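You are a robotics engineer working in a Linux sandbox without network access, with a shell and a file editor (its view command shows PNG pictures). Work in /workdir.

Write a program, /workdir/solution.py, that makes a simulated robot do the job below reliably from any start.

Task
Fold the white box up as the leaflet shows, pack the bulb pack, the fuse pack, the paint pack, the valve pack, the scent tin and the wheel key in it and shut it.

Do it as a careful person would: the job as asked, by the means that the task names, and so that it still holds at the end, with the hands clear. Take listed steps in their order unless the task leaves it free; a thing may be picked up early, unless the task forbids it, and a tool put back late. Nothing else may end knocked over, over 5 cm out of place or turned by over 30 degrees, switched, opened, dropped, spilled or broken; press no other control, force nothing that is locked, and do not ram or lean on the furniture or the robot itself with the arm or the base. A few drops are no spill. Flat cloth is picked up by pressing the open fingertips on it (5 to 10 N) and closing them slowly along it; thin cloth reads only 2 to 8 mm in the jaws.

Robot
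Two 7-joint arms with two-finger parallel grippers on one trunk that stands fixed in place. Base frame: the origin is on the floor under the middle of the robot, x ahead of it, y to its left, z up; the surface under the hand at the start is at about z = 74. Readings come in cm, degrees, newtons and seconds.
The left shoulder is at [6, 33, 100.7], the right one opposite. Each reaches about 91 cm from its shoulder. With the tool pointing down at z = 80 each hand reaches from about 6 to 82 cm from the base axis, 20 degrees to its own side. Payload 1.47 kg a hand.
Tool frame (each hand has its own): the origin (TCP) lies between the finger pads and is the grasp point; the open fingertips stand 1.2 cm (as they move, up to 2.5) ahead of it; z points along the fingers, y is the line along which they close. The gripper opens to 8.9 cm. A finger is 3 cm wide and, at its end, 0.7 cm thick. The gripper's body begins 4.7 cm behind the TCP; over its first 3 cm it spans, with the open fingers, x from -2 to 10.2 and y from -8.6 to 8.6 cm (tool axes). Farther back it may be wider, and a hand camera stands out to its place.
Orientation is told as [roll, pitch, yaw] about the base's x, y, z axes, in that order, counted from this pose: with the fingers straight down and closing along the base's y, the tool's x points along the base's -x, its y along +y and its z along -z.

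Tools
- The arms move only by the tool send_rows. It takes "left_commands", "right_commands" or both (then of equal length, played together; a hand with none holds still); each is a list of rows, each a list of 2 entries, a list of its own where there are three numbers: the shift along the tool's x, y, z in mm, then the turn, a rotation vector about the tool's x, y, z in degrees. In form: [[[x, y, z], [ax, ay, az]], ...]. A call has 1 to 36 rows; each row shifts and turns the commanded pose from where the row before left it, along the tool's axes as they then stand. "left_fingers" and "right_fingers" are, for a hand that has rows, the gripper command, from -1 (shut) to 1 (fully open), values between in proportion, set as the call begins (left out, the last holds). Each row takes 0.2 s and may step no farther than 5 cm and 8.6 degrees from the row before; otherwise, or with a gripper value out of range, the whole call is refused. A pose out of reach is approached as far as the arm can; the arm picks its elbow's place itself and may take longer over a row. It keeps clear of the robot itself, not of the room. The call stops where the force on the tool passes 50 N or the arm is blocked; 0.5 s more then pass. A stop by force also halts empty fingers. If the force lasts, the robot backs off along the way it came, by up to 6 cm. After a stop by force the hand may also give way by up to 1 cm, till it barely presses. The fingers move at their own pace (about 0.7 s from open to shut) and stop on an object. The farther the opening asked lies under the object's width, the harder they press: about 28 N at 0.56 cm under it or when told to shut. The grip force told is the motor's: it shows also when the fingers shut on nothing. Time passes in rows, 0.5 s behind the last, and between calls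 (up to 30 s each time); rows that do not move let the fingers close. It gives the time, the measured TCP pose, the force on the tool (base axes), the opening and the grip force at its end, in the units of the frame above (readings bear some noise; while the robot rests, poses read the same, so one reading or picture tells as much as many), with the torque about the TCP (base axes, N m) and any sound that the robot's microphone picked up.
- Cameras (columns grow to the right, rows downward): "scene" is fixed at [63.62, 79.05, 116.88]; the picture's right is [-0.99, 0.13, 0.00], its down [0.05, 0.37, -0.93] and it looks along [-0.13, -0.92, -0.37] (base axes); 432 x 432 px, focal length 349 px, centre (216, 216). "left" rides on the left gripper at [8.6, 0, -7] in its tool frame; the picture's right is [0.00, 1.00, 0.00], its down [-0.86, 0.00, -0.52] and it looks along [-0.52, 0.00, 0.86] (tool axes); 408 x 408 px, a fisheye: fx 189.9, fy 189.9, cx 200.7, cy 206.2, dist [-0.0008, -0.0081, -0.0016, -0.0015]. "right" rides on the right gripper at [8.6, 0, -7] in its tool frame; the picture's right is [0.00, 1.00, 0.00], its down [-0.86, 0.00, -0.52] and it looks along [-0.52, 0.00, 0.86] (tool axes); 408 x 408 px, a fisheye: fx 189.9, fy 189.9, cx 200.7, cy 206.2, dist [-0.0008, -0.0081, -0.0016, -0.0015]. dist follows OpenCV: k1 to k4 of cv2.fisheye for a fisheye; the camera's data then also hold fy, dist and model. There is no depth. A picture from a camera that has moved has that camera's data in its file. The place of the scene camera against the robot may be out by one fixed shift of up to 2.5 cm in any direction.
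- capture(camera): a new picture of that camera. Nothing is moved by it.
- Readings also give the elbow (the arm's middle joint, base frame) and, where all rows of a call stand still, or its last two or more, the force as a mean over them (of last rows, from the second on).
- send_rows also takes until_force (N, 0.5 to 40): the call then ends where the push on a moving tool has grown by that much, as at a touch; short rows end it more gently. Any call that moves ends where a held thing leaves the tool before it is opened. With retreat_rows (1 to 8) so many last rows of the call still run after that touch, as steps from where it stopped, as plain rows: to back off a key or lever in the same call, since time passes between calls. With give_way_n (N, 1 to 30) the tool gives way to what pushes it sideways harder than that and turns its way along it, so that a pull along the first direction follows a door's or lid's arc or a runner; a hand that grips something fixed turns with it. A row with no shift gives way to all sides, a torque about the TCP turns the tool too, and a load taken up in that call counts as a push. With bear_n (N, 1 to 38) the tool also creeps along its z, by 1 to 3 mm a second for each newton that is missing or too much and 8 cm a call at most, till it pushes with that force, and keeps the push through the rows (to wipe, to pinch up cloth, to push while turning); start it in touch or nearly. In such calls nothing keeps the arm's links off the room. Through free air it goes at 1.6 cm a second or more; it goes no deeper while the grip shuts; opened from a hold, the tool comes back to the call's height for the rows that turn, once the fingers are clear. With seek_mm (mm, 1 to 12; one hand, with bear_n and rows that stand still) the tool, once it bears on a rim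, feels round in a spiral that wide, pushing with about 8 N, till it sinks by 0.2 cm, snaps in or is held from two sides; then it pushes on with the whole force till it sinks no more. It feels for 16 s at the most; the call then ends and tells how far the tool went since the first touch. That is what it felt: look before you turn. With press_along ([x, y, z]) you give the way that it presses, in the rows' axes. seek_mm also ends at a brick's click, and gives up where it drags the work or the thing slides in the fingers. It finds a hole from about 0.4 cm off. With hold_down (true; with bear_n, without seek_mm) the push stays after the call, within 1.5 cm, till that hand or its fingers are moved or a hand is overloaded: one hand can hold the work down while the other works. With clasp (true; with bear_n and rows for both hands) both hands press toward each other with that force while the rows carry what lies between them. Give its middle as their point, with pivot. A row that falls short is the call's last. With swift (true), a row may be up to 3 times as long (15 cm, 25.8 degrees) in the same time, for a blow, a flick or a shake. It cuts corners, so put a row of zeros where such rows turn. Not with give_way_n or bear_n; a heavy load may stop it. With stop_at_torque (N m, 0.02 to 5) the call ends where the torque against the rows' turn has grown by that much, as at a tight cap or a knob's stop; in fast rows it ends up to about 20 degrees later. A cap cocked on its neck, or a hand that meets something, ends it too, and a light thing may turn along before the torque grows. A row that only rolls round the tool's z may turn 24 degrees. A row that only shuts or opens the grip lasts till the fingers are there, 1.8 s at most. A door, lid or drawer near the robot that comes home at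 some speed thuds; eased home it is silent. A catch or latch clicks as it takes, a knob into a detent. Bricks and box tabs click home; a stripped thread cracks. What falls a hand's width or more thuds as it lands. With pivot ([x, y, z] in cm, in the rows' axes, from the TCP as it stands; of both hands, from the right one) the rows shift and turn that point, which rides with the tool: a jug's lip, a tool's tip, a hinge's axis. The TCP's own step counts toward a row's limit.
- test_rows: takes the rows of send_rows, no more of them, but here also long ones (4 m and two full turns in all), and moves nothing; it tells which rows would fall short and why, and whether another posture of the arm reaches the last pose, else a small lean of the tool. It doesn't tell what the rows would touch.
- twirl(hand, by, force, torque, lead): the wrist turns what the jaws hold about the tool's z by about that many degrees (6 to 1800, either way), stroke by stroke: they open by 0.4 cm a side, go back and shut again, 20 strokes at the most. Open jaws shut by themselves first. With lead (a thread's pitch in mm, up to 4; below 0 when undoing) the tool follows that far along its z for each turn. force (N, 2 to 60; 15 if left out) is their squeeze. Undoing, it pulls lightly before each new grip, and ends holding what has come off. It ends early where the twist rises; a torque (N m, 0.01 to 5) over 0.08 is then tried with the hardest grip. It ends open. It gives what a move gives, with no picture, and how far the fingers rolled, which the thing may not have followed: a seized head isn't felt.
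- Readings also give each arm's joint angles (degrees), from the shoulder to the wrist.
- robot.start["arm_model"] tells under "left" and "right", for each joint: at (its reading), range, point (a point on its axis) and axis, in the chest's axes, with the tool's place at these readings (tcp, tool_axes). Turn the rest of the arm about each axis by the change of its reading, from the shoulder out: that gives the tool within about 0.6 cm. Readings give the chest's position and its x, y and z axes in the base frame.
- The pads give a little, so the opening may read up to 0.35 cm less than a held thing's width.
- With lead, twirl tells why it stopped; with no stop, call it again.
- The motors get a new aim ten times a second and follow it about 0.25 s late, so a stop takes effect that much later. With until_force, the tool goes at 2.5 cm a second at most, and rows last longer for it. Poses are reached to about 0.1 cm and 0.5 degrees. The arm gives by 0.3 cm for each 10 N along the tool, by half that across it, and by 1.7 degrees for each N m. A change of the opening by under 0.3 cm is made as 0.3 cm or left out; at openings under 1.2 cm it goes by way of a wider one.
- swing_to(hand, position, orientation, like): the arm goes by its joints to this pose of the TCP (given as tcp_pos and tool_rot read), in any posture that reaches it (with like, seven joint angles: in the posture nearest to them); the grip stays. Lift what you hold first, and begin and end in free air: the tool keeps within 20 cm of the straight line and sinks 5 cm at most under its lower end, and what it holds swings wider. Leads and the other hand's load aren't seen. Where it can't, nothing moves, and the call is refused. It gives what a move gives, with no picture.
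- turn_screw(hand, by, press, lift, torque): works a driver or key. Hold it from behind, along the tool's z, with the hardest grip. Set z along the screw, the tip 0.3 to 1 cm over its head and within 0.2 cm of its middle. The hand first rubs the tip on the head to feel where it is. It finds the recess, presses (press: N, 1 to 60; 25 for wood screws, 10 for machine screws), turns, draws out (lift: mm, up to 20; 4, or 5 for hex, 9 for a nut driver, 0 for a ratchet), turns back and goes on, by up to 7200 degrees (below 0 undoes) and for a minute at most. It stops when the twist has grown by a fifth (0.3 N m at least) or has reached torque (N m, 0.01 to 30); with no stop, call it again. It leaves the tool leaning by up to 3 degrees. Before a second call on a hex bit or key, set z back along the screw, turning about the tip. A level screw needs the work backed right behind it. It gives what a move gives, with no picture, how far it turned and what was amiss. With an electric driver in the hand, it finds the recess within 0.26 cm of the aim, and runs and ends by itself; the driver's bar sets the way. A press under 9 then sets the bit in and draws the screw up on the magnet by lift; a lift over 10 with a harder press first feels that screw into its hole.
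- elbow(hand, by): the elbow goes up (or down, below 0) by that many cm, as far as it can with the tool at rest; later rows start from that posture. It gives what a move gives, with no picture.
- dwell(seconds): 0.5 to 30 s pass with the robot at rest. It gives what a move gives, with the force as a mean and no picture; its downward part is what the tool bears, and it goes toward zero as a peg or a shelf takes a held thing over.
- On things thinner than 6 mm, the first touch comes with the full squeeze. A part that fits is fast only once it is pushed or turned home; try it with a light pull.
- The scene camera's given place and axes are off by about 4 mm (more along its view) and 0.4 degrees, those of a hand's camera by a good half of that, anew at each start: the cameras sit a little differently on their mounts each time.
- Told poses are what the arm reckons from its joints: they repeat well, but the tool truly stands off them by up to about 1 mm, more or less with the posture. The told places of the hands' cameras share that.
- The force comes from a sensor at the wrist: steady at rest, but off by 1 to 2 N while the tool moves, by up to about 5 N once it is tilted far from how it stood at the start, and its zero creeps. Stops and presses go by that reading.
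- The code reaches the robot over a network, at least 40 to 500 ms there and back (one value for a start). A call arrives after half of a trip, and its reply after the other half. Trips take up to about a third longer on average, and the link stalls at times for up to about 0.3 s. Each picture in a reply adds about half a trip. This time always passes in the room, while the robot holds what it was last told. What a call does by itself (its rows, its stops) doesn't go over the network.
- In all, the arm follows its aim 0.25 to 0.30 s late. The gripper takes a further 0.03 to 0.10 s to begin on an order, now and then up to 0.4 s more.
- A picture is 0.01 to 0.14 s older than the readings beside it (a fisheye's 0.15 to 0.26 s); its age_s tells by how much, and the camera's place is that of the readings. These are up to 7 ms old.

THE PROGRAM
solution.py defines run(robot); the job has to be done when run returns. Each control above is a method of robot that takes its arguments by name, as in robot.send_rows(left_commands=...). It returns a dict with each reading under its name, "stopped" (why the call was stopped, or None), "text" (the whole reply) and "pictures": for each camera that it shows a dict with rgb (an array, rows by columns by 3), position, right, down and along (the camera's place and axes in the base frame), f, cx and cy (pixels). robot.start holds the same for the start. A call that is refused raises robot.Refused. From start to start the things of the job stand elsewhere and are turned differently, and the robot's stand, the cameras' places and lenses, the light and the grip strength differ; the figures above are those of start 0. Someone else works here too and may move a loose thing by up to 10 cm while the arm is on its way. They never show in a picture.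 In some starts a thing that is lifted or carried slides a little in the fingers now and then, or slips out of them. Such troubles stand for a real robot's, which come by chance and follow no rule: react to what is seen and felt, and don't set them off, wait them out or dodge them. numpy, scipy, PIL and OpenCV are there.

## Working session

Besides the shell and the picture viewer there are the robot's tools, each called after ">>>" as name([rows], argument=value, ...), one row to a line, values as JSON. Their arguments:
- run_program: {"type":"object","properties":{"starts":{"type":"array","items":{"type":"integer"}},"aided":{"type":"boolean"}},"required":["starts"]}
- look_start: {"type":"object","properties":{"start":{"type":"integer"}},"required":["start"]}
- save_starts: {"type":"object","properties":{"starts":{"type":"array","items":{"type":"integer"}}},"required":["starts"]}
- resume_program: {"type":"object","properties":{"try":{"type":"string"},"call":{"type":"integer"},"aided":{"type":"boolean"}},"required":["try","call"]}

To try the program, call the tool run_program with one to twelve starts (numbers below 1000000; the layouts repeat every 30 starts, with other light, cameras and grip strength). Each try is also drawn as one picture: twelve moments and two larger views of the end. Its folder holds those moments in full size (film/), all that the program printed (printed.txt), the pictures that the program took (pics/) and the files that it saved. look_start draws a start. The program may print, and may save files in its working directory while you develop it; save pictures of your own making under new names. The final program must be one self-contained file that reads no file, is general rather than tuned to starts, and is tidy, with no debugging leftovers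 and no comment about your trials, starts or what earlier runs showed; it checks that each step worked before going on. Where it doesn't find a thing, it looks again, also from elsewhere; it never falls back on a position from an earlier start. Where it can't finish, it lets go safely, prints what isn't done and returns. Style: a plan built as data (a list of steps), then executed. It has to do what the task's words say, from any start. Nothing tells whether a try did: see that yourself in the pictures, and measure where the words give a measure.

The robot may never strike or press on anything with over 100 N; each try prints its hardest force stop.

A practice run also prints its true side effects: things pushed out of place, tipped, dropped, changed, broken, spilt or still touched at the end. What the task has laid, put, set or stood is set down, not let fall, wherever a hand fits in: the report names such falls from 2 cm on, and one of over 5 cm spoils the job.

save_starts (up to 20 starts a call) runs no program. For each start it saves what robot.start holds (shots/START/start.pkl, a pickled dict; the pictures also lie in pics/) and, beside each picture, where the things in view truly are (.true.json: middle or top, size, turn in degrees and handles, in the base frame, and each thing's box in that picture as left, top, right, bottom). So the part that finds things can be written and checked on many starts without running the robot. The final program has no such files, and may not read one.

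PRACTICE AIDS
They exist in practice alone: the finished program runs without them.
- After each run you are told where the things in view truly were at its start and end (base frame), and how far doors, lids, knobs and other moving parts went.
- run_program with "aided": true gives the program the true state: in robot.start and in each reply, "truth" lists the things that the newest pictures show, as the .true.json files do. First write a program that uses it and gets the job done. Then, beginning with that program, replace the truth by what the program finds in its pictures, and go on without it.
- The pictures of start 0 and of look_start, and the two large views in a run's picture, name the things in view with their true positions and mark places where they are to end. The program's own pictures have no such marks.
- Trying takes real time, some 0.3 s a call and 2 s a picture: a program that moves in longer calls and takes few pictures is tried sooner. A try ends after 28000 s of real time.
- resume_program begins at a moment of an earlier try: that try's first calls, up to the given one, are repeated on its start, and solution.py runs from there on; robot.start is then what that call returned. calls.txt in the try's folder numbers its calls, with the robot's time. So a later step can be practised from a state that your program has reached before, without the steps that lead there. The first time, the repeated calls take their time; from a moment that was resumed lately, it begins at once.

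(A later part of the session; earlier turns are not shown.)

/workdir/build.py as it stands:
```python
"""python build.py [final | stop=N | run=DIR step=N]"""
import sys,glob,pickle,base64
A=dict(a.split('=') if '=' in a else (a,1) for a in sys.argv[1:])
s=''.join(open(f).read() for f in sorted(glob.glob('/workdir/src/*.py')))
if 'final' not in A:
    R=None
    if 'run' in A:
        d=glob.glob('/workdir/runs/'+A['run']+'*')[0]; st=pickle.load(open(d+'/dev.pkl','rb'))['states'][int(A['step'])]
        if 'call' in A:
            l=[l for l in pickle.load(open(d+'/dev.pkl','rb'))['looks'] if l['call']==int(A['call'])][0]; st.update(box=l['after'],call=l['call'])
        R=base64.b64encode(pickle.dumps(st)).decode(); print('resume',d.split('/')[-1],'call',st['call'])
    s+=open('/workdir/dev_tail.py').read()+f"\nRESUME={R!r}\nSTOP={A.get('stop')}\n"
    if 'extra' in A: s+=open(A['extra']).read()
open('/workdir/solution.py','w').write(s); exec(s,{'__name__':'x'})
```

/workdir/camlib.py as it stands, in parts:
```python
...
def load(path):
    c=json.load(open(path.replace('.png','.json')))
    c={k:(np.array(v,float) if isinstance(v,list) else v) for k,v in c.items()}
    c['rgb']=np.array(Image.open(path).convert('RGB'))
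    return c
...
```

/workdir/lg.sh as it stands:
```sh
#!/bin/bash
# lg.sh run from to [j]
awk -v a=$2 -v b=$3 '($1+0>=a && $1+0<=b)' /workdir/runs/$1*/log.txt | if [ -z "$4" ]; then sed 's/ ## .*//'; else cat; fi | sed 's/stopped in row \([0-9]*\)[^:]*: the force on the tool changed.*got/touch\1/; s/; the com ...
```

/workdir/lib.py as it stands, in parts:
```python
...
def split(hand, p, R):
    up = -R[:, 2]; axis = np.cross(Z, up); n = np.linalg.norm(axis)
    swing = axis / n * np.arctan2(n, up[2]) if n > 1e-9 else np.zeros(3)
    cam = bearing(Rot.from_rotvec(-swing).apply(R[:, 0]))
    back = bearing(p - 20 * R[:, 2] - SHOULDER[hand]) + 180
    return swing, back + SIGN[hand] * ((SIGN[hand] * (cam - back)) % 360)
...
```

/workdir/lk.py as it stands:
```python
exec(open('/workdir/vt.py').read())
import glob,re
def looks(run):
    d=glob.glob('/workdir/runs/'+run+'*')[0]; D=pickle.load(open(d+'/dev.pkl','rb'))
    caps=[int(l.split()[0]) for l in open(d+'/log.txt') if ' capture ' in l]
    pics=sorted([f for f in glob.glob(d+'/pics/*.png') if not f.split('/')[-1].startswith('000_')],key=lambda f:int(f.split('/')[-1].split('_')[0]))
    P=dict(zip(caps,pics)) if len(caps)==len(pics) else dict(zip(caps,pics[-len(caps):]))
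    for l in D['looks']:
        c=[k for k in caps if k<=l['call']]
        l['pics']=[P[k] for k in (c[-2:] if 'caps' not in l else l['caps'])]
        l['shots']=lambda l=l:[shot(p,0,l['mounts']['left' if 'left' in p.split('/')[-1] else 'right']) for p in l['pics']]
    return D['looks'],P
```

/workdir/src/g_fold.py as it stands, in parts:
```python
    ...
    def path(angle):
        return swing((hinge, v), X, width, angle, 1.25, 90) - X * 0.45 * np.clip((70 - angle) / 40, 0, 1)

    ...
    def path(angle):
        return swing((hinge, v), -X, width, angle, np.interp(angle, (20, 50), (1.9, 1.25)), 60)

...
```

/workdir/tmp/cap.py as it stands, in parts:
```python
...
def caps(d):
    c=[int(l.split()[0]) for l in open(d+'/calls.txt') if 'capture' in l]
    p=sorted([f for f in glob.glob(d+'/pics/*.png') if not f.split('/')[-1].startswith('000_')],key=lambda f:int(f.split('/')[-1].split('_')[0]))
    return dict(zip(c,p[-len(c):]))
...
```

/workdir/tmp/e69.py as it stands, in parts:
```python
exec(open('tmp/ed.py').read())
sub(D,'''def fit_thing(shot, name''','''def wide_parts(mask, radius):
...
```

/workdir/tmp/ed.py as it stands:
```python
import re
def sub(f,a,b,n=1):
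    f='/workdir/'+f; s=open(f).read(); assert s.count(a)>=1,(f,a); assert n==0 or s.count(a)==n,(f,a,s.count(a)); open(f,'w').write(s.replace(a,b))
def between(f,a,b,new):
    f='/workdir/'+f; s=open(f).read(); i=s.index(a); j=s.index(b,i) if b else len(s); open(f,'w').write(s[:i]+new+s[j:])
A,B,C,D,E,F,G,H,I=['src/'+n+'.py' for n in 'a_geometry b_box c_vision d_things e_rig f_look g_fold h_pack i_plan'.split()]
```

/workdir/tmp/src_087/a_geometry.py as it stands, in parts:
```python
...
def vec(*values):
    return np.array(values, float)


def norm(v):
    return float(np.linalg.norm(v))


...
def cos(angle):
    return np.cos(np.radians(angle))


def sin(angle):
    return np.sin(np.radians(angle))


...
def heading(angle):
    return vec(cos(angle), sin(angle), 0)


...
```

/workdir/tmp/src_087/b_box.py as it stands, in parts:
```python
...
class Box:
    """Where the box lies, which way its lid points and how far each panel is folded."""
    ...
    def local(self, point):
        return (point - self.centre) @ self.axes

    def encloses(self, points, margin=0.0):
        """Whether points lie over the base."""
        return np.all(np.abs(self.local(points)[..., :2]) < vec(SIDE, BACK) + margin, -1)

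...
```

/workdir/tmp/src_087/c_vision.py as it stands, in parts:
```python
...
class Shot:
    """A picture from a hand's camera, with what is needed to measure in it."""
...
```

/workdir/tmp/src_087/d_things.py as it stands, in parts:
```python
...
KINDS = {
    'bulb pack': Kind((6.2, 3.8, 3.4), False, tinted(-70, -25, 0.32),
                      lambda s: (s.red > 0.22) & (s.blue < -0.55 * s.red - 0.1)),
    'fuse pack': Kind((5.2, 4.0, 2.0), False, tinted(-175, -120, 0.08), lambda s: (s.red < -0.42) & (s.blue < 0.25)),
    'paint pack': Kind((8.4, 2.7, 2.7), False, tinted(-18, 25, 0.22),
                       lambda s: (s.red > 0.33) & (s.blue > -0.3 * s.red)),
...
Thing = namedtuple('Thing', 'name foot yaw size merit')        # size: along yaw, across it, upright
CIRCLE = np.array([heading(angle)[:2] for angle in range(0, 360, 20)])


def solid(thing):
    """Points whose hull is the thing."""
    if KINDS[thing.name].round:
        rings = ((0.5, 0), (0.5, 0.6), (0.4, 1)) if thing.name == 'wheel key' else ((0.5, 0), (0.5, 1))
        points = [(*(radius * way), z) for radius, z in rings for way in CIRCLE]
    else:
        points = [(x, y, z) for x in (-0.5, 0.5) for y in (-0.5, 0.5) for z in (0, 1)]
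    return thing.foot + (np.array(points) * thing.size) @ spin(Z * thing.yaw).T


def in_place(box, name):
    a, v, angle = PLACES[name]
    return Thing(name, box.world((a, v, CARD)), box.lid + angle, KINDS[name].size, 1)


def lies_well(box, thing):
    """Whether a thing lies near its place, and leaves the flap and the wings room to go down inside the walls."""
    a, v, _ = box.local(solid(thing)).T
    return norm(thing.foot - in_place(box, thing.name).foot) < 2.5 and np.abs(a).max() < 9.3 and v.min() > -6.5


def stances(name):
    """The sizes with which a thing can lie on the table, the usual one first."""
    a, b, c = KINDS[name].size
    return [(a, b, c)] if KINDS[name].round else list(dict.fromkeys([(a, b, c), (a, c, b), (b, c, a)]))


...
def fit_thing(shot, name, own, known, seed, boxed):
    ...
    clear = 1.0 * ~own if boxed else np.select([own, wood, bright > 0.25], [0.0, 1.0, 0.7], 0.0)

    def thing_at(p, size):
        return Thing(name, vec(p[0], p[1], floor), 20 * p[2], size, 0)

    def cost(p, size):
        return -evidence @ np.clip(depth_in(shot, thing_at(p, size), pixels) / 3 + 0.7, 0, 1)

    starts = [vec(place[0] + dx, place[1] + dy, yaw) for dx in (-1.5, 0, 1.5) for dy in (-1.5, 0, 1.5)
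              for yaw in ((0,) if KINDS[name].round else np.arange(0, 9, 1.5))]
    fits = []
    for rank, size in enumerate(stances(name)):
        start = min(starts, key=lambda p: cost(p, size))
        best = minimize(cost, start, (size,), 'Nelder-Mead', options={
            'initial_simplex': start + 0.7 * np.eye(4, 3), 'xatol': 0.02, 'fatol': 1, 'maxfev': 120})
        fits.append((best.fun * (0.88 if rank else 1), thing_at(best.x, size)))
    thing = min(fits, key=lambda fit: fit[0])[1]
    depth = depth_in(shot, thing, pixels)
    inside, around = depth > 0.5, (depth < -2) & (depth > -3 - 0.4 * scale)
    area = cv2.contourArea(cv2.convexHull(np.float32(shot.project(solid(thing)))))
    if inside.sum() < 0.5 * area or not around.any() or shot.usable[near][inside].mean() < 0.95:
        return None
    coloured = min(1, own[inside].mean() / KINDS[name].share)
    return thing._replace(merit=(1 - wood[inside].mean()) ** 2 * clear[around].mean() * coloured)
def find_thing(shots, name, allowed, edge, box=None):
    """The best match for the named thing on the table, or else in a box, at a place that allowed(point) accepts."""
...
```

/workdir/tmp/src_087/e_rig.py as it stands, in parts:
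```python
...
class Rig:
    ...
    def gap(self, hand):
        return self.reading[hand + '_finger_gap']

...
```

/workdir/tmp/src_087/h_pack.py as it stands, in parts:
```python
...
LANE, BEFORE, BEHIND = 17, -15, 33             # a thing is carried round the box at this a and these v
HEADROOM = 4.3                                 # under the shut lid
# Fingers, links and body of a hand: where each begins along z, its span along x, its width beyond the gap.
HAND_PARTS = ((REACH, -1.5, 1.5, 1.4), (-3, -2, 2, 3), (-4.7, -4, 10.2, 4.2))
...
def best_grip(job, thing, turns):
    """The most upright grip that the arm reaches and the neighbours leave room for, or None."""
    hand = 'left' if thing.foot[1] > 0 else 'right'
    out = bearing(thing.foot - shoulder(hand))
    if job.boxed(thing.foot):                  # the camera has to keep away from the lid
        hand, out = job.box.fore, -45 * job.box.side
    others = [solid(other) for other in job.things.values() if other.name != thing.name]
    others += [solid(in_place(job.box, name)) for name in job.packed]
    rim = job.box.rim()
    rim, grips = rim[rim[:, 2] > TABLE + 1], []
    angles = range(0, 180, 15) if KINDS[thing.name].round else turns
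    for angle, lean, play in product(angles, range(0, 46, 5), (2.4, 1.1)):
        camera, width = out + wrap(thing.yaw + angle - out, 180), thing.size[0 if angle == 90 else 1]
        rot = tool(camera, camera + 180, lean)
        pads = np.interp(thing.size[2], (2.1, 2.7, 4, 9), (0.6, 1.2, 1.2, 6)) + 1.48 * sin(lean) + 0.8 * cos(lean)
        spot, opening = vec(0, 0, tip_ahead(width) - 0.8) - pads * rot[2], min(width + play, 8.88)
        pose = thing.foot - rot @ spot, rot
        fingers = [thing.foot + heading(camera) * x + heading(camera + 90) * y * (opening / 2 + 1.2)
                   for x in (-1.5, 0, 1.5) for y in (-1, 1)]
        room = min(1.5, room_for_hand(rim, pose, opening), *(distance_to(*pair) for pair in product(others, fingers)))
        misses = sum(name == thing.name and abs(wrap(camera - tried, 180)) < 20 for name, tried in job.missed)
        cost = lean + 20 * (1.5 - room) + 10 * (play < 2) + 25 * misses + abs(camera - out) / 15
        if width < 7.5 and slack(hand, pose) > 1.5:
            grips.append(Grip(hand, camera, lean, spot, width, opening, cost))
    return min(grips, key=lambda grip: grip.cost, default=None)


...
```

View /workdir/runs/089_start146/film.png

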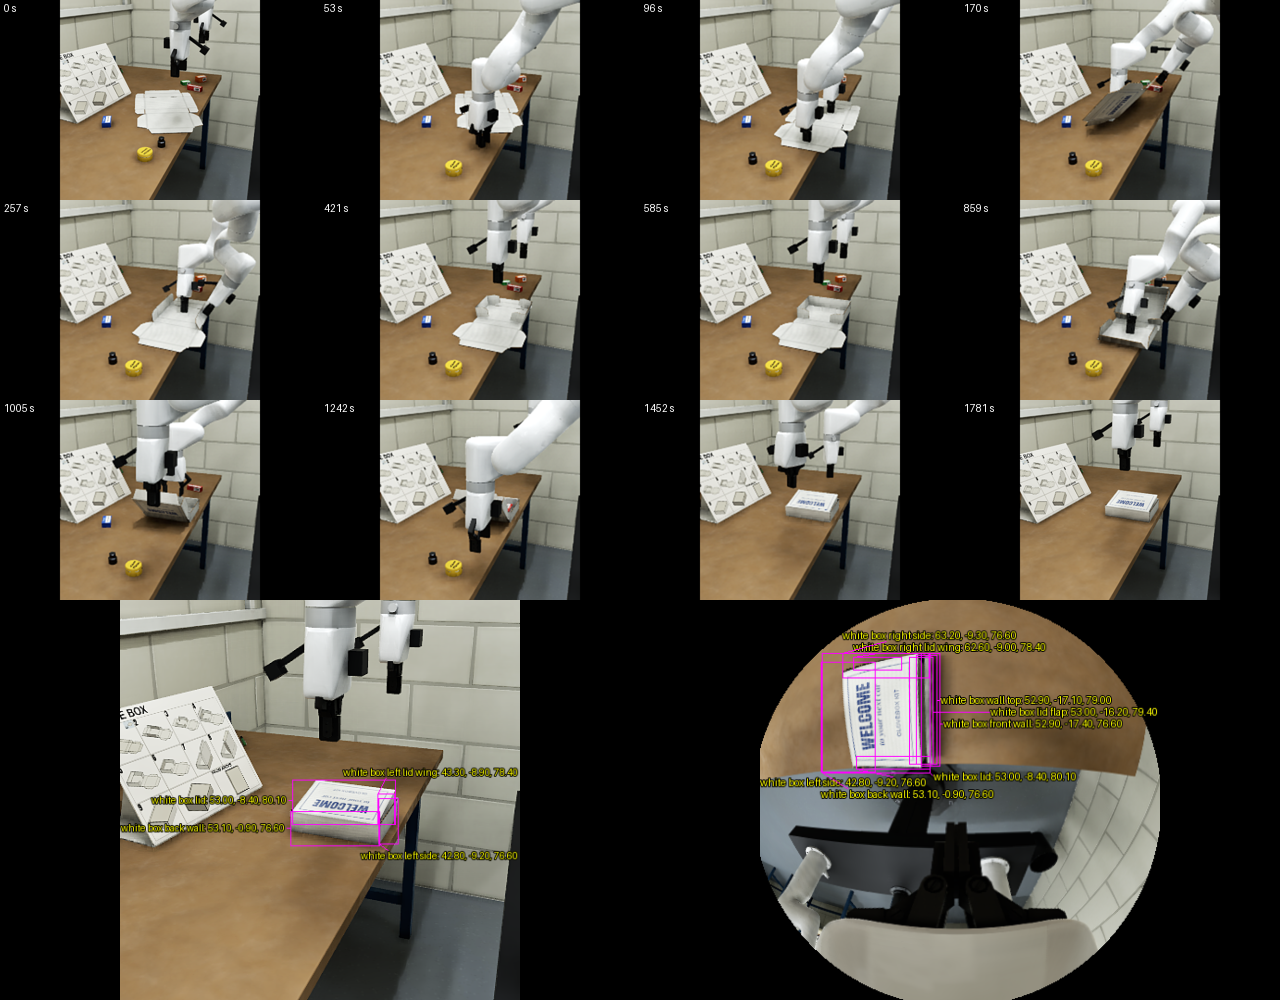

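```bash
cd /workdir && W=170 ./lg.sh 089_start146 619 652 | grep -v capture; cat tmp/cap.py | head -20; python tmp/cap.py 089_start146 615 616 625 626
```

```text
619 t=1386 l* p[52.57, 27.0, 88.24] F[0.1, 1.6, 0.9] g6.81/0.1 | r p[47.37, -11.03, 91.28] F[0.0, -0.2, 0.4] g0.0/20.7 
620 t=1387 l* p[52.59, 18.18, 81.74] F[-0.1, 1.2, 1.1] g6.81/0.1 | r p[47.38, -11.01, 91.27] F[-0.3, -0.3, 0.2] g0.0/21.0 
621 t=1391 l p[52.58, 18.18, 81.77] F[-0.1, 1.1, 1.1] g6.81/0.0 | r* p[52.97, -18.22, 83.3] F[-0.5, 0.3, -0.3] g0.0/21.1 
622 t=1394 l p[52.58, 18.17, 81.77] F[0.1, 1.3, 1.0] g6.81/0.0 | r* p[53.01, -18.25, 81.08] F[-0.8, 0.3, 0.9] g0.0/21.1 touch10
623 t=1395 l p[52.57, 18.17, 81.78] F[0.0, 1.4, 1.2] g6.81/0.0 | r* p[52.99, -18.24, 80.96] F[-1.7, 0.8, 11.6] g0.0/20.6 
624 t=1396 l p[52.57, 18.17, 81.78] F[0.0, 1.1, 1.1] g6.81/0.0 | r* p[52.98, -18.26, 80.92] F[-0.5, 1.4, 13.9] g0.0/20.2 
627 t=1399 l* p[52.65, 3.35, 87.46] F[-0.3, 1.8, 0.5] g6.81/0.0 | r p[52.98, -18.26, 80.92] F[-0.7, 1.7, 14.2] g0.0/20.6 
628 t=1402 l* p[52.72, -2.55, 83.2] F[-0.5, 2.4, 1.3] g6.81/0.2 | r p[52.98, -18.26, 80.92] F[-0.9, 1.4, 14.3] g0.0/20.4 
629 t=1405 l* p[52.73, -2.41, 81.14] F[-1.5, 2.4, 4.5] g6.84/1.3 | r p[52.98, -18.26, 80.92] F[-0.7, 1.3, 14.0] g0.0/21.0 
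630 t=1407 l p[52.75, -2.46, 81.22] F[-1.8, 2.3, 5.6] g6.87/2.0 | r* p[52.97, -18.36, 81.41] F[0.5, -1.3, -1.4] g0.0/20.7 
631 t=1412 l p[52.75, -2.45, 81.02] F[-0.7, 1.2, 2.4] g6.81/0.6 | r* p[52.86, -20.39, 83.98] F[-0.1, -0.5, 0.6] g0.0/20.3 
632 t=1416 l p[52.74, -2.41, 81.14] F[-1.3, 2.3, 4.0] g6.84/1.8 | r* p[52.85, -17.46, 81.75] F[0.6, -3.1, 0.5] g0.0/21.8 
633 t=1418 l* p[52.81, -2.76, 80.49] F[-1.9, 2.3, 5.5] g6.93/2.1 | r p[52.8, -17.46, 81.7] F[0.3, -3.3, 0.5] g0.0/20.7 
634 t=1419 l* p[52.78, -2.77, 80.41] F[-0.3, 2.1, 5.8] g6.93/2.1 | r p[52.81, -17.48, 81.71] F[0.5, -3.3, 0.4] g0.0/21.0 
635 t=1420 l* p[52.78, -2.86, 80.29] F[-1.1, 2.8, 7.2] g6.93/3.0 | r p[52.82, -17.5, 81.72] F[-0.2, -4.0, 0.4] g0.0/20.5 
636 t=1422 l p[52.78, -2.86, 80.28] F[-0.8, 2.8, 6.7] g6.93/2.5 | r* p[52.72, -25.55, 87.65] F[0.2, -0.4, 0.5] g0.0/20.4 
637 t=1423 l* p[52.83, -3.01, 80.43] F[-2.1, 1.8, 8.2] g6.96/3.8 | r p[52.77, -25.55, 87.66] F[0.1, -0.4, 0.6] g0.0/20.9 
638 t=1424 l* p[52.84, -3.05, 80.38] F[-3.2, 1.7, 11.7] g7.05/5.1 | r p[52.76, -25.55, 87.67] F[0.0, -0.3, 0.5] g0.0/20.2 
639 t=1425 l* p[52.84, -3.11, 80.34] F[-5.0, 3.1, 15.4] g7.17/8.5 | r p[52.75, -25.55, 87.68] F[0.1, -0.4, 0.5] g0.0/20.7 
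640 t=1427 l* p[52.85, -3.14, 80.26] F[-5.4, 3.6, 18.1] g7.2/11.5 | r p[52.74, -25.54, 87.68] F[0.1, -0.4, 0.5] g0.0/21.3 
641 t=1428 l* p[52.86, -3.14, 80.24] F[-6.8, 3.9, 21.0] g7.2/11.6 | r p[52.74, -25.55, 87.69] F[0.1, -0.3, 0.6] g0.0/21.2 
642 t=1434 l p[52.9, -3.15, 80.23] F[-5.7, 3.5, 20.4] g7.17/10.5 | r p[52.74, -25.55, 87.68] F[0.1, -0.4, 0.4] g0.0/21.0 
643 t=1435 l* p[52.84, -3.14, 88.02] F[-0.2, 0.8, 0.8] g6.72/0.1 | r p[52.76, -25.54, 87.67] F[0.4, 0.1, 0.3] g0.0/20.6 stopped in row 3 (left hand): the held thing left 
644 t=1440 l* p[48.09, 17.98, 100.02] F[-0.3, 0.2, 0.7] g0.0/19.7 | r* p[47.05, -11.09, 91.02] F[-0.1, -0.6, 0.1] g0.0/20.8 
647 t=1441 l* p[48.11, 17.95, 104.97] F[-0.4, 0.2, 0.2] g0.0/19.7 | r p[47.07, -11.09, 91.03] F[0.0, -0.5, 0.0] g0.0/21.3 
648 t=1443 l p[45.94, 22.0, 105.0] F[-0.2, 0.0, 0.5] g0.0/20.7 | r p[47.06, -11.09, 91.03] F[0.1, -0.3, 0.1] g0.0/20.9 
649 t=1452 l* p[49.14, 25.49, 100.01] F[-0.4, 0.2, 0.5] g0.0/19.8 | r* p[47.91, -18.86, 90.97] F[0.0, -0.2, 0.3] g0.0/20.9 
652 t=1467 l* p[49.15, 14.25, 99.92] F[-0.3, 0.3, 0.6] g0.0/19.7 | r* p[47.94, -7.52, 90.96] F[-0.1, -0.5, 0.3] g0.0/20.2 
"""cap.py run call ... : sheet of pictures of a run without a dev log; negative numbers count captures from the end"""
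import glob,cv2,sys,numpy as np
def caps(d):
    c=[int(l.split()[0]) for l in open(d+'/calls.txt') if 'capture' in l]
    p=sorted([f for f in glob.glob(d+'/pics/*.png') if not f.split('/')[-1].startswith('000_')],key=lambda f:int(f.split('/')[-1].split('_')[0]))
    return dict(zip(c,p[-len(c):]))
def sheet(ims,n):
    ims+= [np.zeros_like(ims[0])]*(-len(ims)%n)
    cv2.imwrite('/workdir/tmp/m.png',np.vstack([np.hstack(ims[i:i+n]) for i in range(0,len(ims),n)]))
if __name__=='__main__':
    P=caps(glob.glob('/workdir/runs/'+sys.argv[1]+'*')[0]); ims=[]
    for c in map(int,sys.argv[2:]):
        c=list(P)[c] if c<0 else c
        im=cv2.resize(cv2.imread(P[c]),None,fx=1.2,fy=1.2,interpolation=cv2.INTER_CUBIC)[:400]; cv2.putText(im,str(c)+P[c][-9:-4],(5,20),0,0.6,(0,255,255),2); ims.append(im)
    sheet(ims,3)Traceback (most recent call last):
  File "/workdir/tmp/cap.py", line 14, in <module>
    im=cv2.resize(cv2.imread(P[c]),None,fx=1.2,fy=1.2,interpolation=cv2.INTER_CUBIC)[:400]; cv2.putText(im,str(c)+P[c][-9:-4],(5,20),0,0.6,(0,255,255),2); ims.append(im)
                             ~^^^
KeyError: 615
```

```bash
cd /workdir && grep capture runs/089_start146/log.txt | awk '$1>540 && $1<660{printf "%s%s ", $1, substr($4,2,1)}'; echo; python tmp/cap.py 089_start146 $(grep capture runs/089_start146/log.txt | awk '$1>610 && $1<652{print $1}' | head -6)
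```

```text
548r 549l 552l 563r 564l 566r 567l 569l 570r 572l 573r 576l 587r 588l 591l 602r 603l 606l 617r 618l 625l 626r 645r 646l 650r 651l 653r 654l 
```

View /workdir/tmp/m.png

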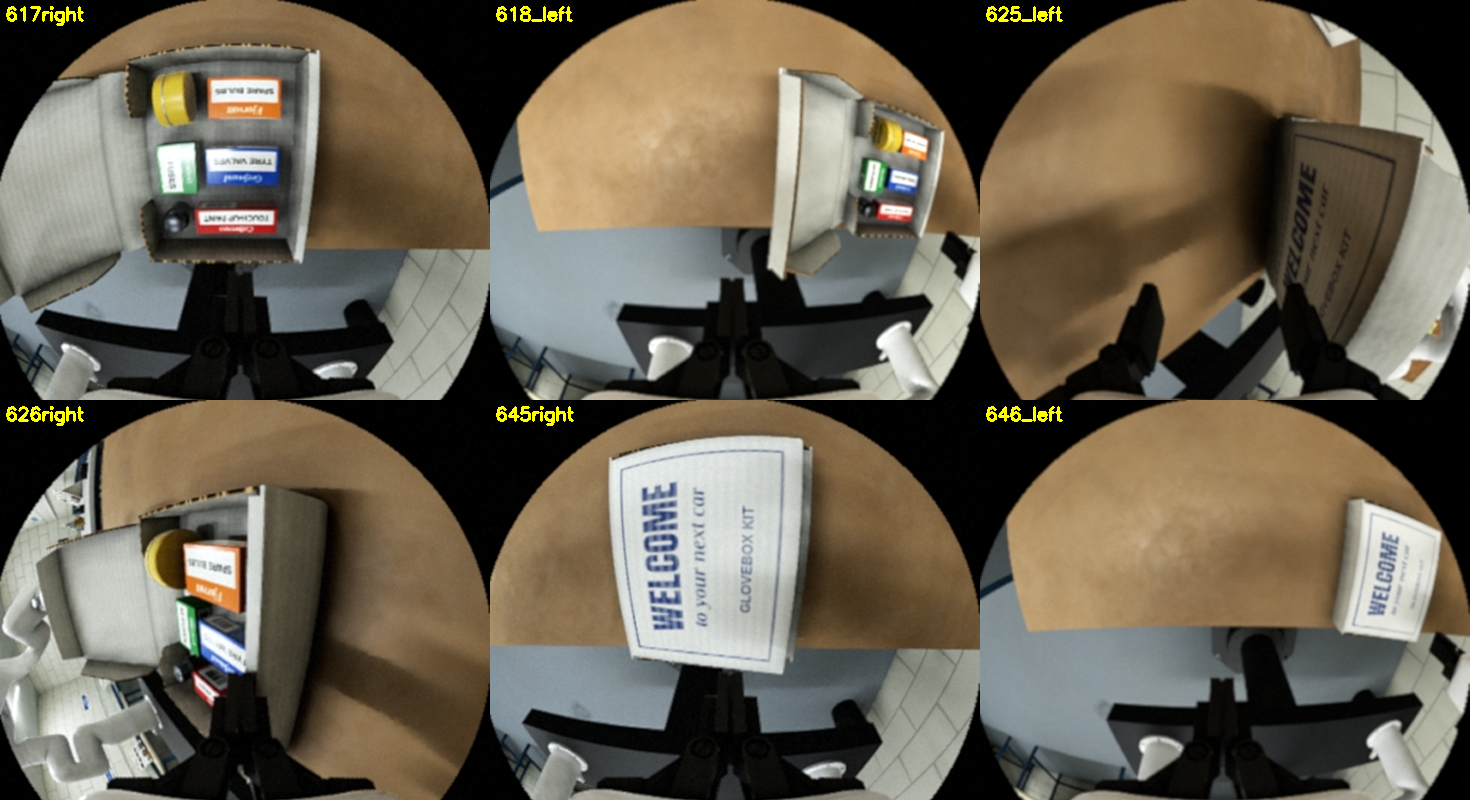

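```bash
cd /workdir && W=150 ./lg.sh 089_start146 553 586 | grep -v capture | cut -c1-150; python tmp/cap.py 089_start146 552 573 576
```

```text
553 t=1244 l* p[50.27, 38.7, 81.33] F[0.2, 0.3, 0.9] g7.65/0.0 | r p[41.99, -42.03, 100.97] F[-0.3, -0.2, 0.3] g0.0/20.3 
554 t=1247 l* p[50.19, 38.69, 77.54] F[-0.2, 0.7, 0.5] g7.65/0.1 | r p[42.0, -42.03, 100.97] F[-0.2, -0.2, 0.2] g0.0/20.8 
555 t=1249 l* p[50.19, 38.71, 77.55] F[-0.1, 0.8, 0.9] g5.13/17.7 | r p[42.0, -42.03, 100.97] F[-0.2, -0.2, 0.4] g0.0/21.0 
556 t=1250 l* p[50.16, 38.68, 81.86] F[0.3, 0.7, 0.0] g5.13/18.0 | r p[42.01, -42.03, 100.97] F[-0.1, -0.2, 0.2] g0.0/20.7 
557 t=1254 l* p[69.74, -2.84, 81.7] F[0.1, 0.0, 0.7] g4.71/0.0 | r p[42.0, -42.04, 100.97] F[-0.2, -0.2, 0.5] g0.0/20.5 stopped in row 19 (left hand):
558 t=1256 l* p[69.76, -2.81, 81.74] F[0.2, 0.3, 0.7] g5.73/0.0 | r p[42.01, -42.0, 100.99] F[-0.2, 0.0, 0.5] g0.0/21.0 
559 t=1258 l* p[69.69, -2.82, 90.8] F[0.4, 0.4, 1.0] g5.73/0.0 | r p[42.0, -42.0, 100.99] F[-0.2, -0.1, 0.7] g0.0/20.4 
560 t=1259 l* p[69.69, -2.82, 90.73] F[0.1, 0.5, 0.6] g5.73/0.0 | r p[42.0, -42.0, 100.99] F[-0.3, -0.1, 0.7] g0.0/21.0 
561 t=1260 l p[69.69, -2.82, 90.75] F[-0.1, 0.6, 0.6] g5.73/0.0 | r* p[42.0, -42.0, 100.99] F[-0.3, -0.1, 0.7] g0.0/21.1 
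562 t=1263 l* p[47.95, 18.0, 100.0] F[0.1, 0.4, 0.5] g0.0/19.4 | r* p[47.23, -10.97, 91.16] F[-0.3, 0.0, -0.1] g0.0/21.2 
565 t=1268 l* p[47.97, 17.93, 99.99] F[0.0, 0.6, 0.7] g0.0/19.0 | r* p[47.28, -11.0, 91.14] F[-0.3, 0.0, 0.2] g0.0/21.1 
568 t=1271 l* p[40.69, 32.99, 103.6] F[0.0, 0.5, 0.4] g0.0/19.6 | r* p[40.75, -33.03, 103.58] F[-0.6, 0.4, 0.4] g0.0/20.8 
571 t=1275 l* p[61.11, 32.97, 102.0] F[0.1, 0.2, 0.5] g0.0/19.2 | r* p[61.21, -33.07, 102.07] F[-0.8, 0.0, 0.4] g0.0/21.0 
574 t=1280 l p[61.11, 32.96, 102.0] F[0.3, 0.2, 0.3] g0.0/19.4 | r* p[41.96, -42.04, 100.97] F[-0.4, -0.1, 0.3] g0.0/20.9 
575 t=1283 l* p[61.92, 6.23, 97.04] F[-0.1, 0.1, 0.5] g7.56/0.0 | r p[41.96, -41.98, 100.98] F[0.0, 0.0, 0.1] g0.0/21.2 
577 t=1286 l* p[69.16, 3.18, 81.16] F[0.0, 0.2, 0.5] g7.56/0.1 | r p[41.99, -42.0, 100.97] F[0.1, 0.0, 0.4] g0.0/21.7 
578 t=1288 l* p[69.12, 3.18, 77.5] F[-0.1, 0.8, 0.5] g7.56/0.1 | r p[41.99, -41.99, 100.97] F[0.1, 0.0, 0.3] g0.0/21.1 
579 t=1291 l* p[69.12, 3.18, 77.52] F[-0.1, 0.6, 0.8] g5.28/18.1 | r p[41.99, -41.99, 100.97] F[0.1, -0.1, 0.5] g0.0/21.1 
580 t=1292 l* p[69.12, 3.12, 81.82] F[0.0, 0.2, 0.3] g5.28/17.3 | r p[41.99, -41.99, 100.97] F[-0.1, 0.0, 0.4] g0.0/20.7 
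581 t=1297 l* p[58.02, -5.04, 84.29] F[0.0, 0.3, 0.1] g5.25/17.6 | r p[41.99, -41.99, 100.98] F[0.2, 0.1, 0.7] g0.0/21.0 
582 t=1300 l* p[58.13, -5.04, 78.96] F[0.3, 0.6, 0.6] g5.25/17.9 | r p[41.99, -41.99, 100.97] F[0.2, -0.1, 0.6] g0.0/20.3 
583 t=1302 l* p[58.12, -5.07, 77.81] F[0.2, 0.2, 1.1] g5.25/17.5 | r p[41.99, -41.99, 100.97] F[0.2, 0.0, 0.8] g0.0/20.9 touch7
584 t=1304 l* p[58.11, -5.07, 77.8] F[-0.3, 0.4, 1.0] g6.33/0.0 | r p[41.99, -41.99, 100.97] F[0.2, 0.0, 0.7] g0.0/21.3 
585 t=1306 l* p[58.09, -4.97, 86.77] F[-0.3, 0.4, -0.3] g6.33/0.1 | r p[42.0, -41.99, 100.96] F[0.2, 0.0, 0.9] g0.0/21.4 
586 t=1310 l* p[48.03, 18.02, 100.0] F[-0.4, 0.1, 0.6] g0.0/19.7 | r* p[47.29, -10.97, 91.24] F[-0.5, -0.2, 0.4] g0.0/20.9 
```

View /workdir/tmp/m.png

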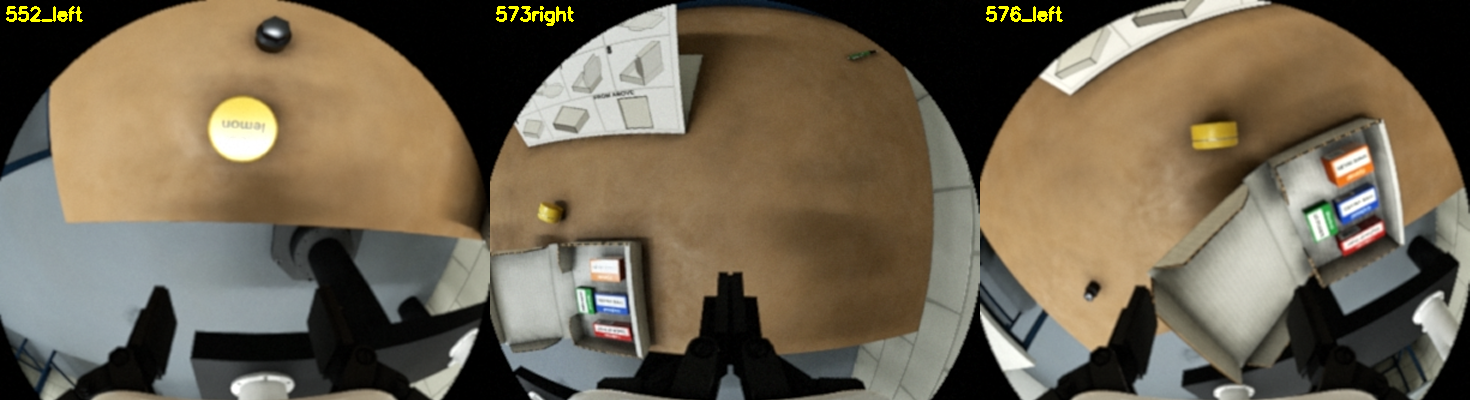

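```bash
cd /workdir && python - <<'E'
exec(open('tmp/ed.py').read())
sub(H,"HEADROOM = 4.3                                 # under the shut lid\n","")
sub(D,"""CIRCLE = np.array([heading(angle)[:2] for angle in range(0, 360, 20)])
""","""CIRCLE = np.array([heading(angle)[:2] for angle in range(0, 360, 20)])
HEADROOM = 4.3                                 # under the shut lid; a taller thing stands on its end or its rim
""")
sub(D,"""        points = [(*(radius * way), z) for radius, z in rings for way in CIRCLE]
""","""        points = [(*(radius * way), z) for radius, z in rings for way in CIRCLE]
        if thing.size[2] > HEADROOM:
            points = [(x, z - 0.5, y + 0.5) for x, y, z in points]
""")
sub(D,"return [(a, b, c)] if KINDS[name].round else list(","return [(a, b, c)] if name == 'wheel key' else list(")
sub(D,"""    starts = [vec(place[0] + dx, place[1] + dy, yaw) for dx in (-1.5, 0, 1.5) for dy in (-1.5, 0, 1.5)
              for yaw in ((0,) if KINDS[name].round else np.arange(0, 9, 1.5))]
    fits = []
    for rank, size in enumerate(stances(name)):
""","""    fits = []
    for rank, size in enumerate(stances(name)):
        starts = [vec(place[0] + dx, place[1] + dy, yaw) for dx in (-1.5, 0, 1.5) for dy in (-1.5, 0, 1.5)
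                  for yaw in ((0,) if KINDS[name].round and not rank else np.arange(0, 9, 1.5))]
""")
sub(H,"""    angles = range(0, 180, 15) if KINDS[thing.name].round else turns
    for angle, lean, play in product(angles, range(0, 46, 5), (2.4, 1.1)):""","""    if KINDS[thing.name].round:                # the tin on its rim can be laid down if it is held across its round
        turns = (90,) if thing.size[2] > HEADROOM else range(0, 180, 15)
    bare = np.interp(thing.size[2], (2.1, 2.7, 4, 5.2, 9), (0.6, 1.2, 1.2, 1.5, 6))    # left free under the fingers
    for angle, lean, play in product(turns, range(0, 46, 5), (2.4, 1.1)):""")
sub(H,"""        pads = np.interp(thing.size[2], (2.1, 2.7, 4, 9), (0.6, 1.2, 1.2, 6)) + 1.48 * sin(lean) + 0.8 * cos(lean)
""","""        pads = bare + 1.48 * sin(lean) + 0.8 * cos(lean)
""")
E
python build.py; cat tmp/inb.py | head -30; cat runs/089_start146/pics/$(ls runs/089_start146/pics | grep json | sed -n 20p); nproc
```

```text
exec(open('/workdir/lk.py').read())
import sys
from multiprocessing import Pool
def one(run):
    L,P=looks(run); out=[]
    for l in L:
        if not l['what'].startswith('pack'): continue
        sh=l['shots'](); b=Box(*l['after']); over=[s for s in sh if b.encloses(s.eye,-1.5)]
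        for n in l['packed']:
            n=n if isinstance(n,str) else n[0]
            t=find_thing(over,n,b.encloses,l['edge'],b); T=l['T'].get(n)
            if t is None: out.append((run,l['call'],n,None)); continue
            tr=b.local(vec(*T['centre'])); p=b.local(solid(t))
            out.append((run,l['call'],n,(*(b.local(t.foot)-tr)[:2],*(tr[:2]-PLACES[n][:2]),p[:,1].min(),np.abs(p[:,0]).max(),t.size!=KINDS[n].size)))
    return out
runs=[d.split('/')[-1] for a in sys.argv[1:] for d in sorted(glob.glob('/workdir/runs/'+a+'*'))]
with Pool(2) as p: R=[x for r in p.imap(one,runs) for x in r]
for n in KINDS:
    A=np.array([r[3] for r in R if r[2]==n and r[3]]); print(n,len(A),'unseen',sum(r[2]==n and not r[3] for r in R),'cols: erra errv offa offv front side other')
    for q in (0,50,100): print('   ',np.percentile(A,q,0))
pickle.dump(R,open('/workdir/tmp/inb.pkl','wb'))
{"position": [50.74, -22.04, 106.99], "right": [-0.0019, -1.0, -0.006], "down": [-0.856, -0.0015, 0.5169], "along": [-0.5169, 0.0062, -0.856], "f": 189.9, "cx": 200.7, "cy": 206.2, "fy": 189.9, "dist": [-0.0008, -0.0081, -0.0016, -0.0015], "model": "fisheye", "age_s": 0.219}2
```

```bash
cd /workdir && cat > tmp/t41.py <<'E'
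import sys,glob,json,pickle,re
sys.path.insert(0,'/workdir/tmp'); from cap import caps
exec(''.join(open(f).read() for f in sorted(glob.glob('/workdir/src/*.py'))))
from multiprocessing import Pool
_min=minimize; FUN=[]
def minimize(*a,**k):
    r=_min(*a,**k); FUN.append(r.fun); return r
def shot(f,gap,mounts):
    j=json.load(open(f[:-4]+'.json')); j['rgb']=cv2.imread(f)[...,::-1]; h='left' if 'left' in f.split('/')[-1] else 'right'
    return Shot(h,j,gap[h],mounts[h])
def one(d):
    P=caps(d); D=pickle.load(open(d+'/dev.pkl','rb')); L=D['looks'][-1]; out=[]; step=''; gap={'left':0,'right':0}
    for l in open(d+'/log.txt'):
        if l.startswith('---'): step=l
        g=re.findall(r' g([\d.]+)/',l)
        if len(g)==2: gap=dict(left=float(g[0]),right=float(g[1]))
        if 'capture' in l and ('scent' in step or 'find the box' in step or 'make room' in step or 'wheel' in step):
            c=int(l.split()[0]); s=shot(P[c],gap,L['mounts'])
            look=[k for k in D['looks'] if k['call']>=c][0]; b=Box(*look['after']); locked='pack' in step
            FUN.clear(); t=find_thing([s],'scent tin',lambda p:p[0]>L['edge'] and not (locked and b.encloses(p)),L['edge']); w='T'
            if not t and locked and b.encloses(s.eye,-1.5): FUN.clear(); t=find_thing([s],'scent tin',b.encloses,L['edge'],b); w='B'
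            if t: out.append((d[-12:],c,w,'sight' if gap[s.hand]>1 else 'view',t.size[2]>4,t.merit,FUN[1]/FUN[0] if len(FUN)==2 else -1,t.foot[:2].round(1),round(t.yaw%180)))
    return out
with Pool(2) as p: R=[x for r in p.imap(one,[d for a in sys.argv[1:] for d in sorted(glob.glob('/workdir/runs/'+a+'*'))]) for x in r]
for w in 'TB':
  for k in ('sight','view'):
    A=np.array([r[5:7] for r in R if r[2]==w and r[3]==k and not r[4] and not (r[0]=='089_start146' and r[1]>559) and r[6]>0])
    if len(A): print(w,k,len(A),'merit',np.percentile(A[:,0],[0,50,100]).round(2),'ratio',np.percentile(A[:,1],[0,50,90,100]).round(2))
for r in R:
    if r[4] or (r[0]=='089_start146' and r[1]>559): print(*[round(x,2) if isinstance(x,float) else x for x in r])
E
time python tmp/t41.py 087 089
```

```text
T sight 43 merit [0.81 0.99 1.  ] ratio [0.71 0.73 0.93 0.96]
T view 47 merit [0.58 1.   1.  ] ratio [0.71 0.93 0.99 1.06]
B view 45 merit [0.91 1.   1.  ] ratio [0.88 0.91 0.92 0.92]
089_start146 572 T view False 0.9 1.06 [69.5  2.1] 1
089_start146 573 T view True 0.95 1.22 [69.2  3.3] 70
089_start146 576 T sight True 0.85 1.15 [69.1  3.2] 66
089_start146 587 B view False 1.0 1.03 [58.7 -4.5] 19
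089_start146 602 B view False 1.0 1.03 [58.7 -4.5] 5
089_start146 617 B view False 1.0 1.03 [58.7 -4.5] 1
real	0m29.370s
user	0m55.246s
sys	0m1.498s
```

```bash
cd /workdir && python - <<'E'
exec(open('tmp/ed.py').read())
sub(D,"fits.append((best.fun * (0.88 if rank else 1), thing_at(best.x, size)))","fits.append((best.fun * (0.88 if rank and not KINDS[name].round else 1), thing_at(best.x, size)))")
sub(D,'''    """Whether a thing lies near its place, and leaves the flap and the wings room to go down inside the walls."""
    a, v, _ = box.local(solid(thing)).T
    return norm(thing.foot - in_place(box, thing.name).foot) < 2.5 and np.abs(a).max() < 9.3 and v.min() > -6.5
''','''    """Whether a thing lies near its place, and leaves room for the lid, the flap and the wings."""
    a, v, _ = box.local(solid(thing)).T
    near = norm(thing.foot - in_place(box, thing.name).foot) < 2.5
    return near and thing.size[2] < HEADROOM and np.abs(a).max() < 9.3 and v.min() > -6.5
''')
E
python build.py
cat > tmp/t42.py <<'E'
exec(open('/workdir/tmp/t41.py').read().split('def one')[0])
def one(d):
    try: P=caps(d); D=pickle.load(open(d+'/dev.pkl','rb'))
    except Exception: return []
    out=[]
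    for l in D['looks']:
        if not l['what'].startswith('pack') or 'hands' not in l: continue
        b=Box(*l['after']); b.folds.setdefault('base',0)
        try: sh=[shot(P[c],dict(left=0,right=0),l['mounts']) for c in l['caps']]
        except KeyError: continue
        over=[s for s in sh if b.encloses(s.eye,-1.5)]
        for n in l['packed']:
            FUN.clear(); t=find_thing(over,n,b.encloses,l['edge'],b)
            if t: out.append((d[-12:],l['call'],n,t.size,lies_well(b,t),FUN[-1]/FUN[0]))
    return out
with Pool(2) as p: R=[x for r in p.imap(one,[d for a in sys.argv[1:] for d in sorted(glob.glob('/workdir/runs/'+a+'*'))]) for x in r]
for n in KINDS:
    A=[r for r in R if r[2]==n]; print(n,len(A),'on end',sum(r[3][2]>4.3 for r in A),'not well',sum(not r[4] for r in A),np.percentile([r[5] for r in A],[0,50,90,99,100]).round(2))
for r in [r for r in R if not r[4]][:20]: print(r)
E
time python tmp/t42.py 07 08
```

```text
Still running in the background as job /tmp/bash_jobs.1000/c74738ab9dfd (pid 16862).
```

```bash
cat /tmp/bash_jobs.1000/c74738ab9dfd/stdout /tmp/bash_jobs.1000/c74738ab9dfd/stderr | cut -c1-150; cd /workdir; python build.py run=089_start146 step=21 call=573
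```

```text
bulb pack 405 on end 0 not well 0 [0.63 0.69 0.73 0.76 0.87]
fuse pack 345 on end 0 not well 0 [0.65 0.78 0.93 0.96 0.97]
paint pack 278 on end 0 not well 0 [0.56 0.6  0.62 0.64 0.66]
valve pack 201 on end 0 not well 0 [0.51 0.68 0.78 0.82 0.84]
scent tin 135 on end 3 not well 3 [0.88 0.91 0.92 1.03 1.03]
wheel key 61 on end 0 not well 0 [0.27 3.44 5.68 6.84 7.04]
('089_start146', 588, 'scent tin', (5.2, 2.7, 5.2), False, np.float64(1.0305350100298043))
('089_start146', 603, 'scent tin', (5.2, 2.7, 5.2), False, np.float64(1.0321563422481264))
('089_start146', 618, 'scent tin', (5.2, 2.7, 5.2), False, np.float64(1.0317752103478002))

real	10m43.065s
user	21m12.146s
sys	0m2.389s
resume 089_start146 call 573
```

>>> resume_program(try="089_start146", call=573)

```text
start 146: the program ran to its end; ended at 1576 s after 143 calls; force stops 0; side effects: none; picture: runs/090_start146/film.png
truly, at the start (base frame, cm): white box middle [60.1, -18.7, 74.1], turned 24.0 degrees; bulb pack middle [51.1, -60.3, 75.7], turned -130.0 degrees; white box inside top [60.1, -18.5, 74.3], turned 24.0 degrees; fuse pack middle [58.5, -51.6, 75.0], turned -142.0 degrees; paint pack middle [50.6, -42.6, 75.3], turned 167.0 degrees; valve pack middle [75.1, 12.4, 75.1], turned -63.0 degrees; scent tin middle [49.9, 30.3, 75.3], turned 77.0 degrees; wheel key middle [47.4, 21.3, 75.8], turned -169.0 degrees; white box lid flap middle [47.6, 8.9, 74.1], turned to 0.0 degrees (shut 90.0, open 0.0); white box lid middle [51.6, 0.1, 74.1], turned to -0.0 degrees (shut 90.0, open 0.0); white box left lid wing middle [40.9, -4.4, 74.1], turned to 0.0 degrees (shut 90.0, open 0.0); white box right lid wing middle [62.0, 5.2, 74.1], turned to 0.0 degrees (shut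 90.0, open 0.0); white box left front ear middle [53.2, -33.6, 74.1], turned to -0.0 degrees (shut 90.0, open 0.0); white box back wall middle [55.7, -9.0, 74.1], turned to -0.0 degrees (shut 90.0, open 0.0); white box left back ear middle [44.4, -14.3, 74.1], turned to 0.0 degrees (shut 90.0, open 0.0); white box left side middle [48.7, -23.9, 74.1], turned to 0.0 degrees (shut 90.0, open 0.0)
truly, at the end (base frame, cm): white box inside top [52.7, -9.0, 74.3], turned 0.0 degrees; white box wall top middle [52.7, -17.0, 79.0], turned to 89.9 degrees (shut 90.0, open 0.0); white box front wall middle [52.7, -17.3, 76.6], turned to 89.4 degrees (shut 90.0, open 0.0); white box inner wall middle [52.7, -16.6, 76.6], turned to 89.3 degrees (shut 90.0, open 0.0); white box lid flap middle [52.7, -16.2, 76.3], turned to 84.8 degrees (shut 90.0, open 0.0); white box lid middle [52.7, -8.4, 78.6], turned to 94.9 degrees (shut 90.0, open 0.0); white box left side middle [42.5, -9.2, 76.6], turned to 89.6 degrees (shut 90.0, open 0.0); white box right lid wing middle [62.3, -8.6, 76.8], turned to 91.9 degrees (shut 90.0, open 0.0); white box right side middle [62.9, -9.1, 76.6], turned to 89.6 degrees (shut 90.0, open 0.0); white box back wall middle [52.7, -0.9, 76.6], turned to 87.5 degrees (shut 90.0, open 0.0)
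truly, parts that move: white box lid flap turns from 90 (shut) to 0 (open) degrees: 0 at the start, 0 to 103.6 on the way, 84.8 at the end; white box lid turns from 90 (shut) to 0 (open) degrees: -0 at the start, -1.4 to 94.9 on the way, 94.9 at the end; white box left lid wing turns from 90 (shut) to 0 (open) degrees: 0 at the start, 0 to 150.4 on the way, 89.6 at the end; white box right lid wing turns from 90 (shut) to 0 (open) degrees: 0 at the start, 0 to 154.5 on the way, 91.9 at the end; white box left front ear turns from 90 (shut) to 0 (open) degrees: -0 at the start, -8.6 to 139.6 on the way, 89.6 at the end; white box back wall turns from 90 (shut) to 0 (open) degrees: -0 at the start, -0 to 90.5 on the way, 87.5 at the end; white box left back ear turns from 90 (shut) to 0 (open) degrees: 0 at the start, -8.6 to 143.9 on the way, 90.7 at the end; white box left side turns from 90 (shut) to 0 (open) degrees: 0 at the start, 0 to 138.6 on the way, 89.6 at the end
ALL DONE t=1576 troubles 3
```

```bash
cd /workdir && cut -c1-130 runs/090_start146/notes.txt; python tmp/cap.py 090_start146 $(grep capture runs/090_start146/log.txt | awk '{print $1}' | head -0) 2>/dev/null; grep -n "^---\|capture" runs/090_start146/log.txt | awk '{printf "%s ", ($2=="capture")? substr($1,index($1,":")+1) substr($4,2,1) : "|" $2 $NF}'; echo; head -3 runs/090_start146/calls.txt; wc -l runs/090_start146/calls.txt
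```

```text
  TROUBLE at 16: the scent tin is not where it was
[21 c21 t1310] pack the scent tin ag0.61 (11.5 -9.0 90.4) FW=90 WT=90 IW=90 BW=43 FL=57 fS=90 fFE=90 fBE=87 fW=93 nS=90 nFE=90 nBE
  TROUBLE at 43: a thing slipped out of the fingers
[21 c48 t1362] pack the scent tin ag0.63 (11.5 -9.0 90.4)  in:f,v,p,b
[21 c79 t1428] pack the scent tin ag0.65 (11.5 -9.0 90.4)  in:v,p,f,s,b
  TROUBLE at 89: a thing slipped out of the fingers
[22 c94 t1457] pack the wheel key ag0.63 (11.5 -9.0 90.4)  in:v,p,f,s,b
[22 c111 t1499] pack the wheel key ag0.64 (11.5 -9.0 90.4)  in:v,w,p,f,s,b
   confirm c119 ag0.72 d[0.05 0.12] 0.1
[23 c139 t1560] shut the lid ag0.86 (11.5 -8.4 90.1) BW=94 LID=88 FL=48 fBE=92 nBE=91 in:v,w,p,f,s,b
ALL DONE
|21#0 3l 8l 13l 16l 20r 21l |21#1 24l 37l 47r 48l |21#2 51l 54l 67l 78r 79l |22#0 82l 93r 94l |22#1 97l 108r 109l |23#0 118l 119r 138r 139l 
1 1.0 s send_rows
2 5.1 s swing_to
3 6.0 s send_rows
716 runs/090_start146/calls.txt
```

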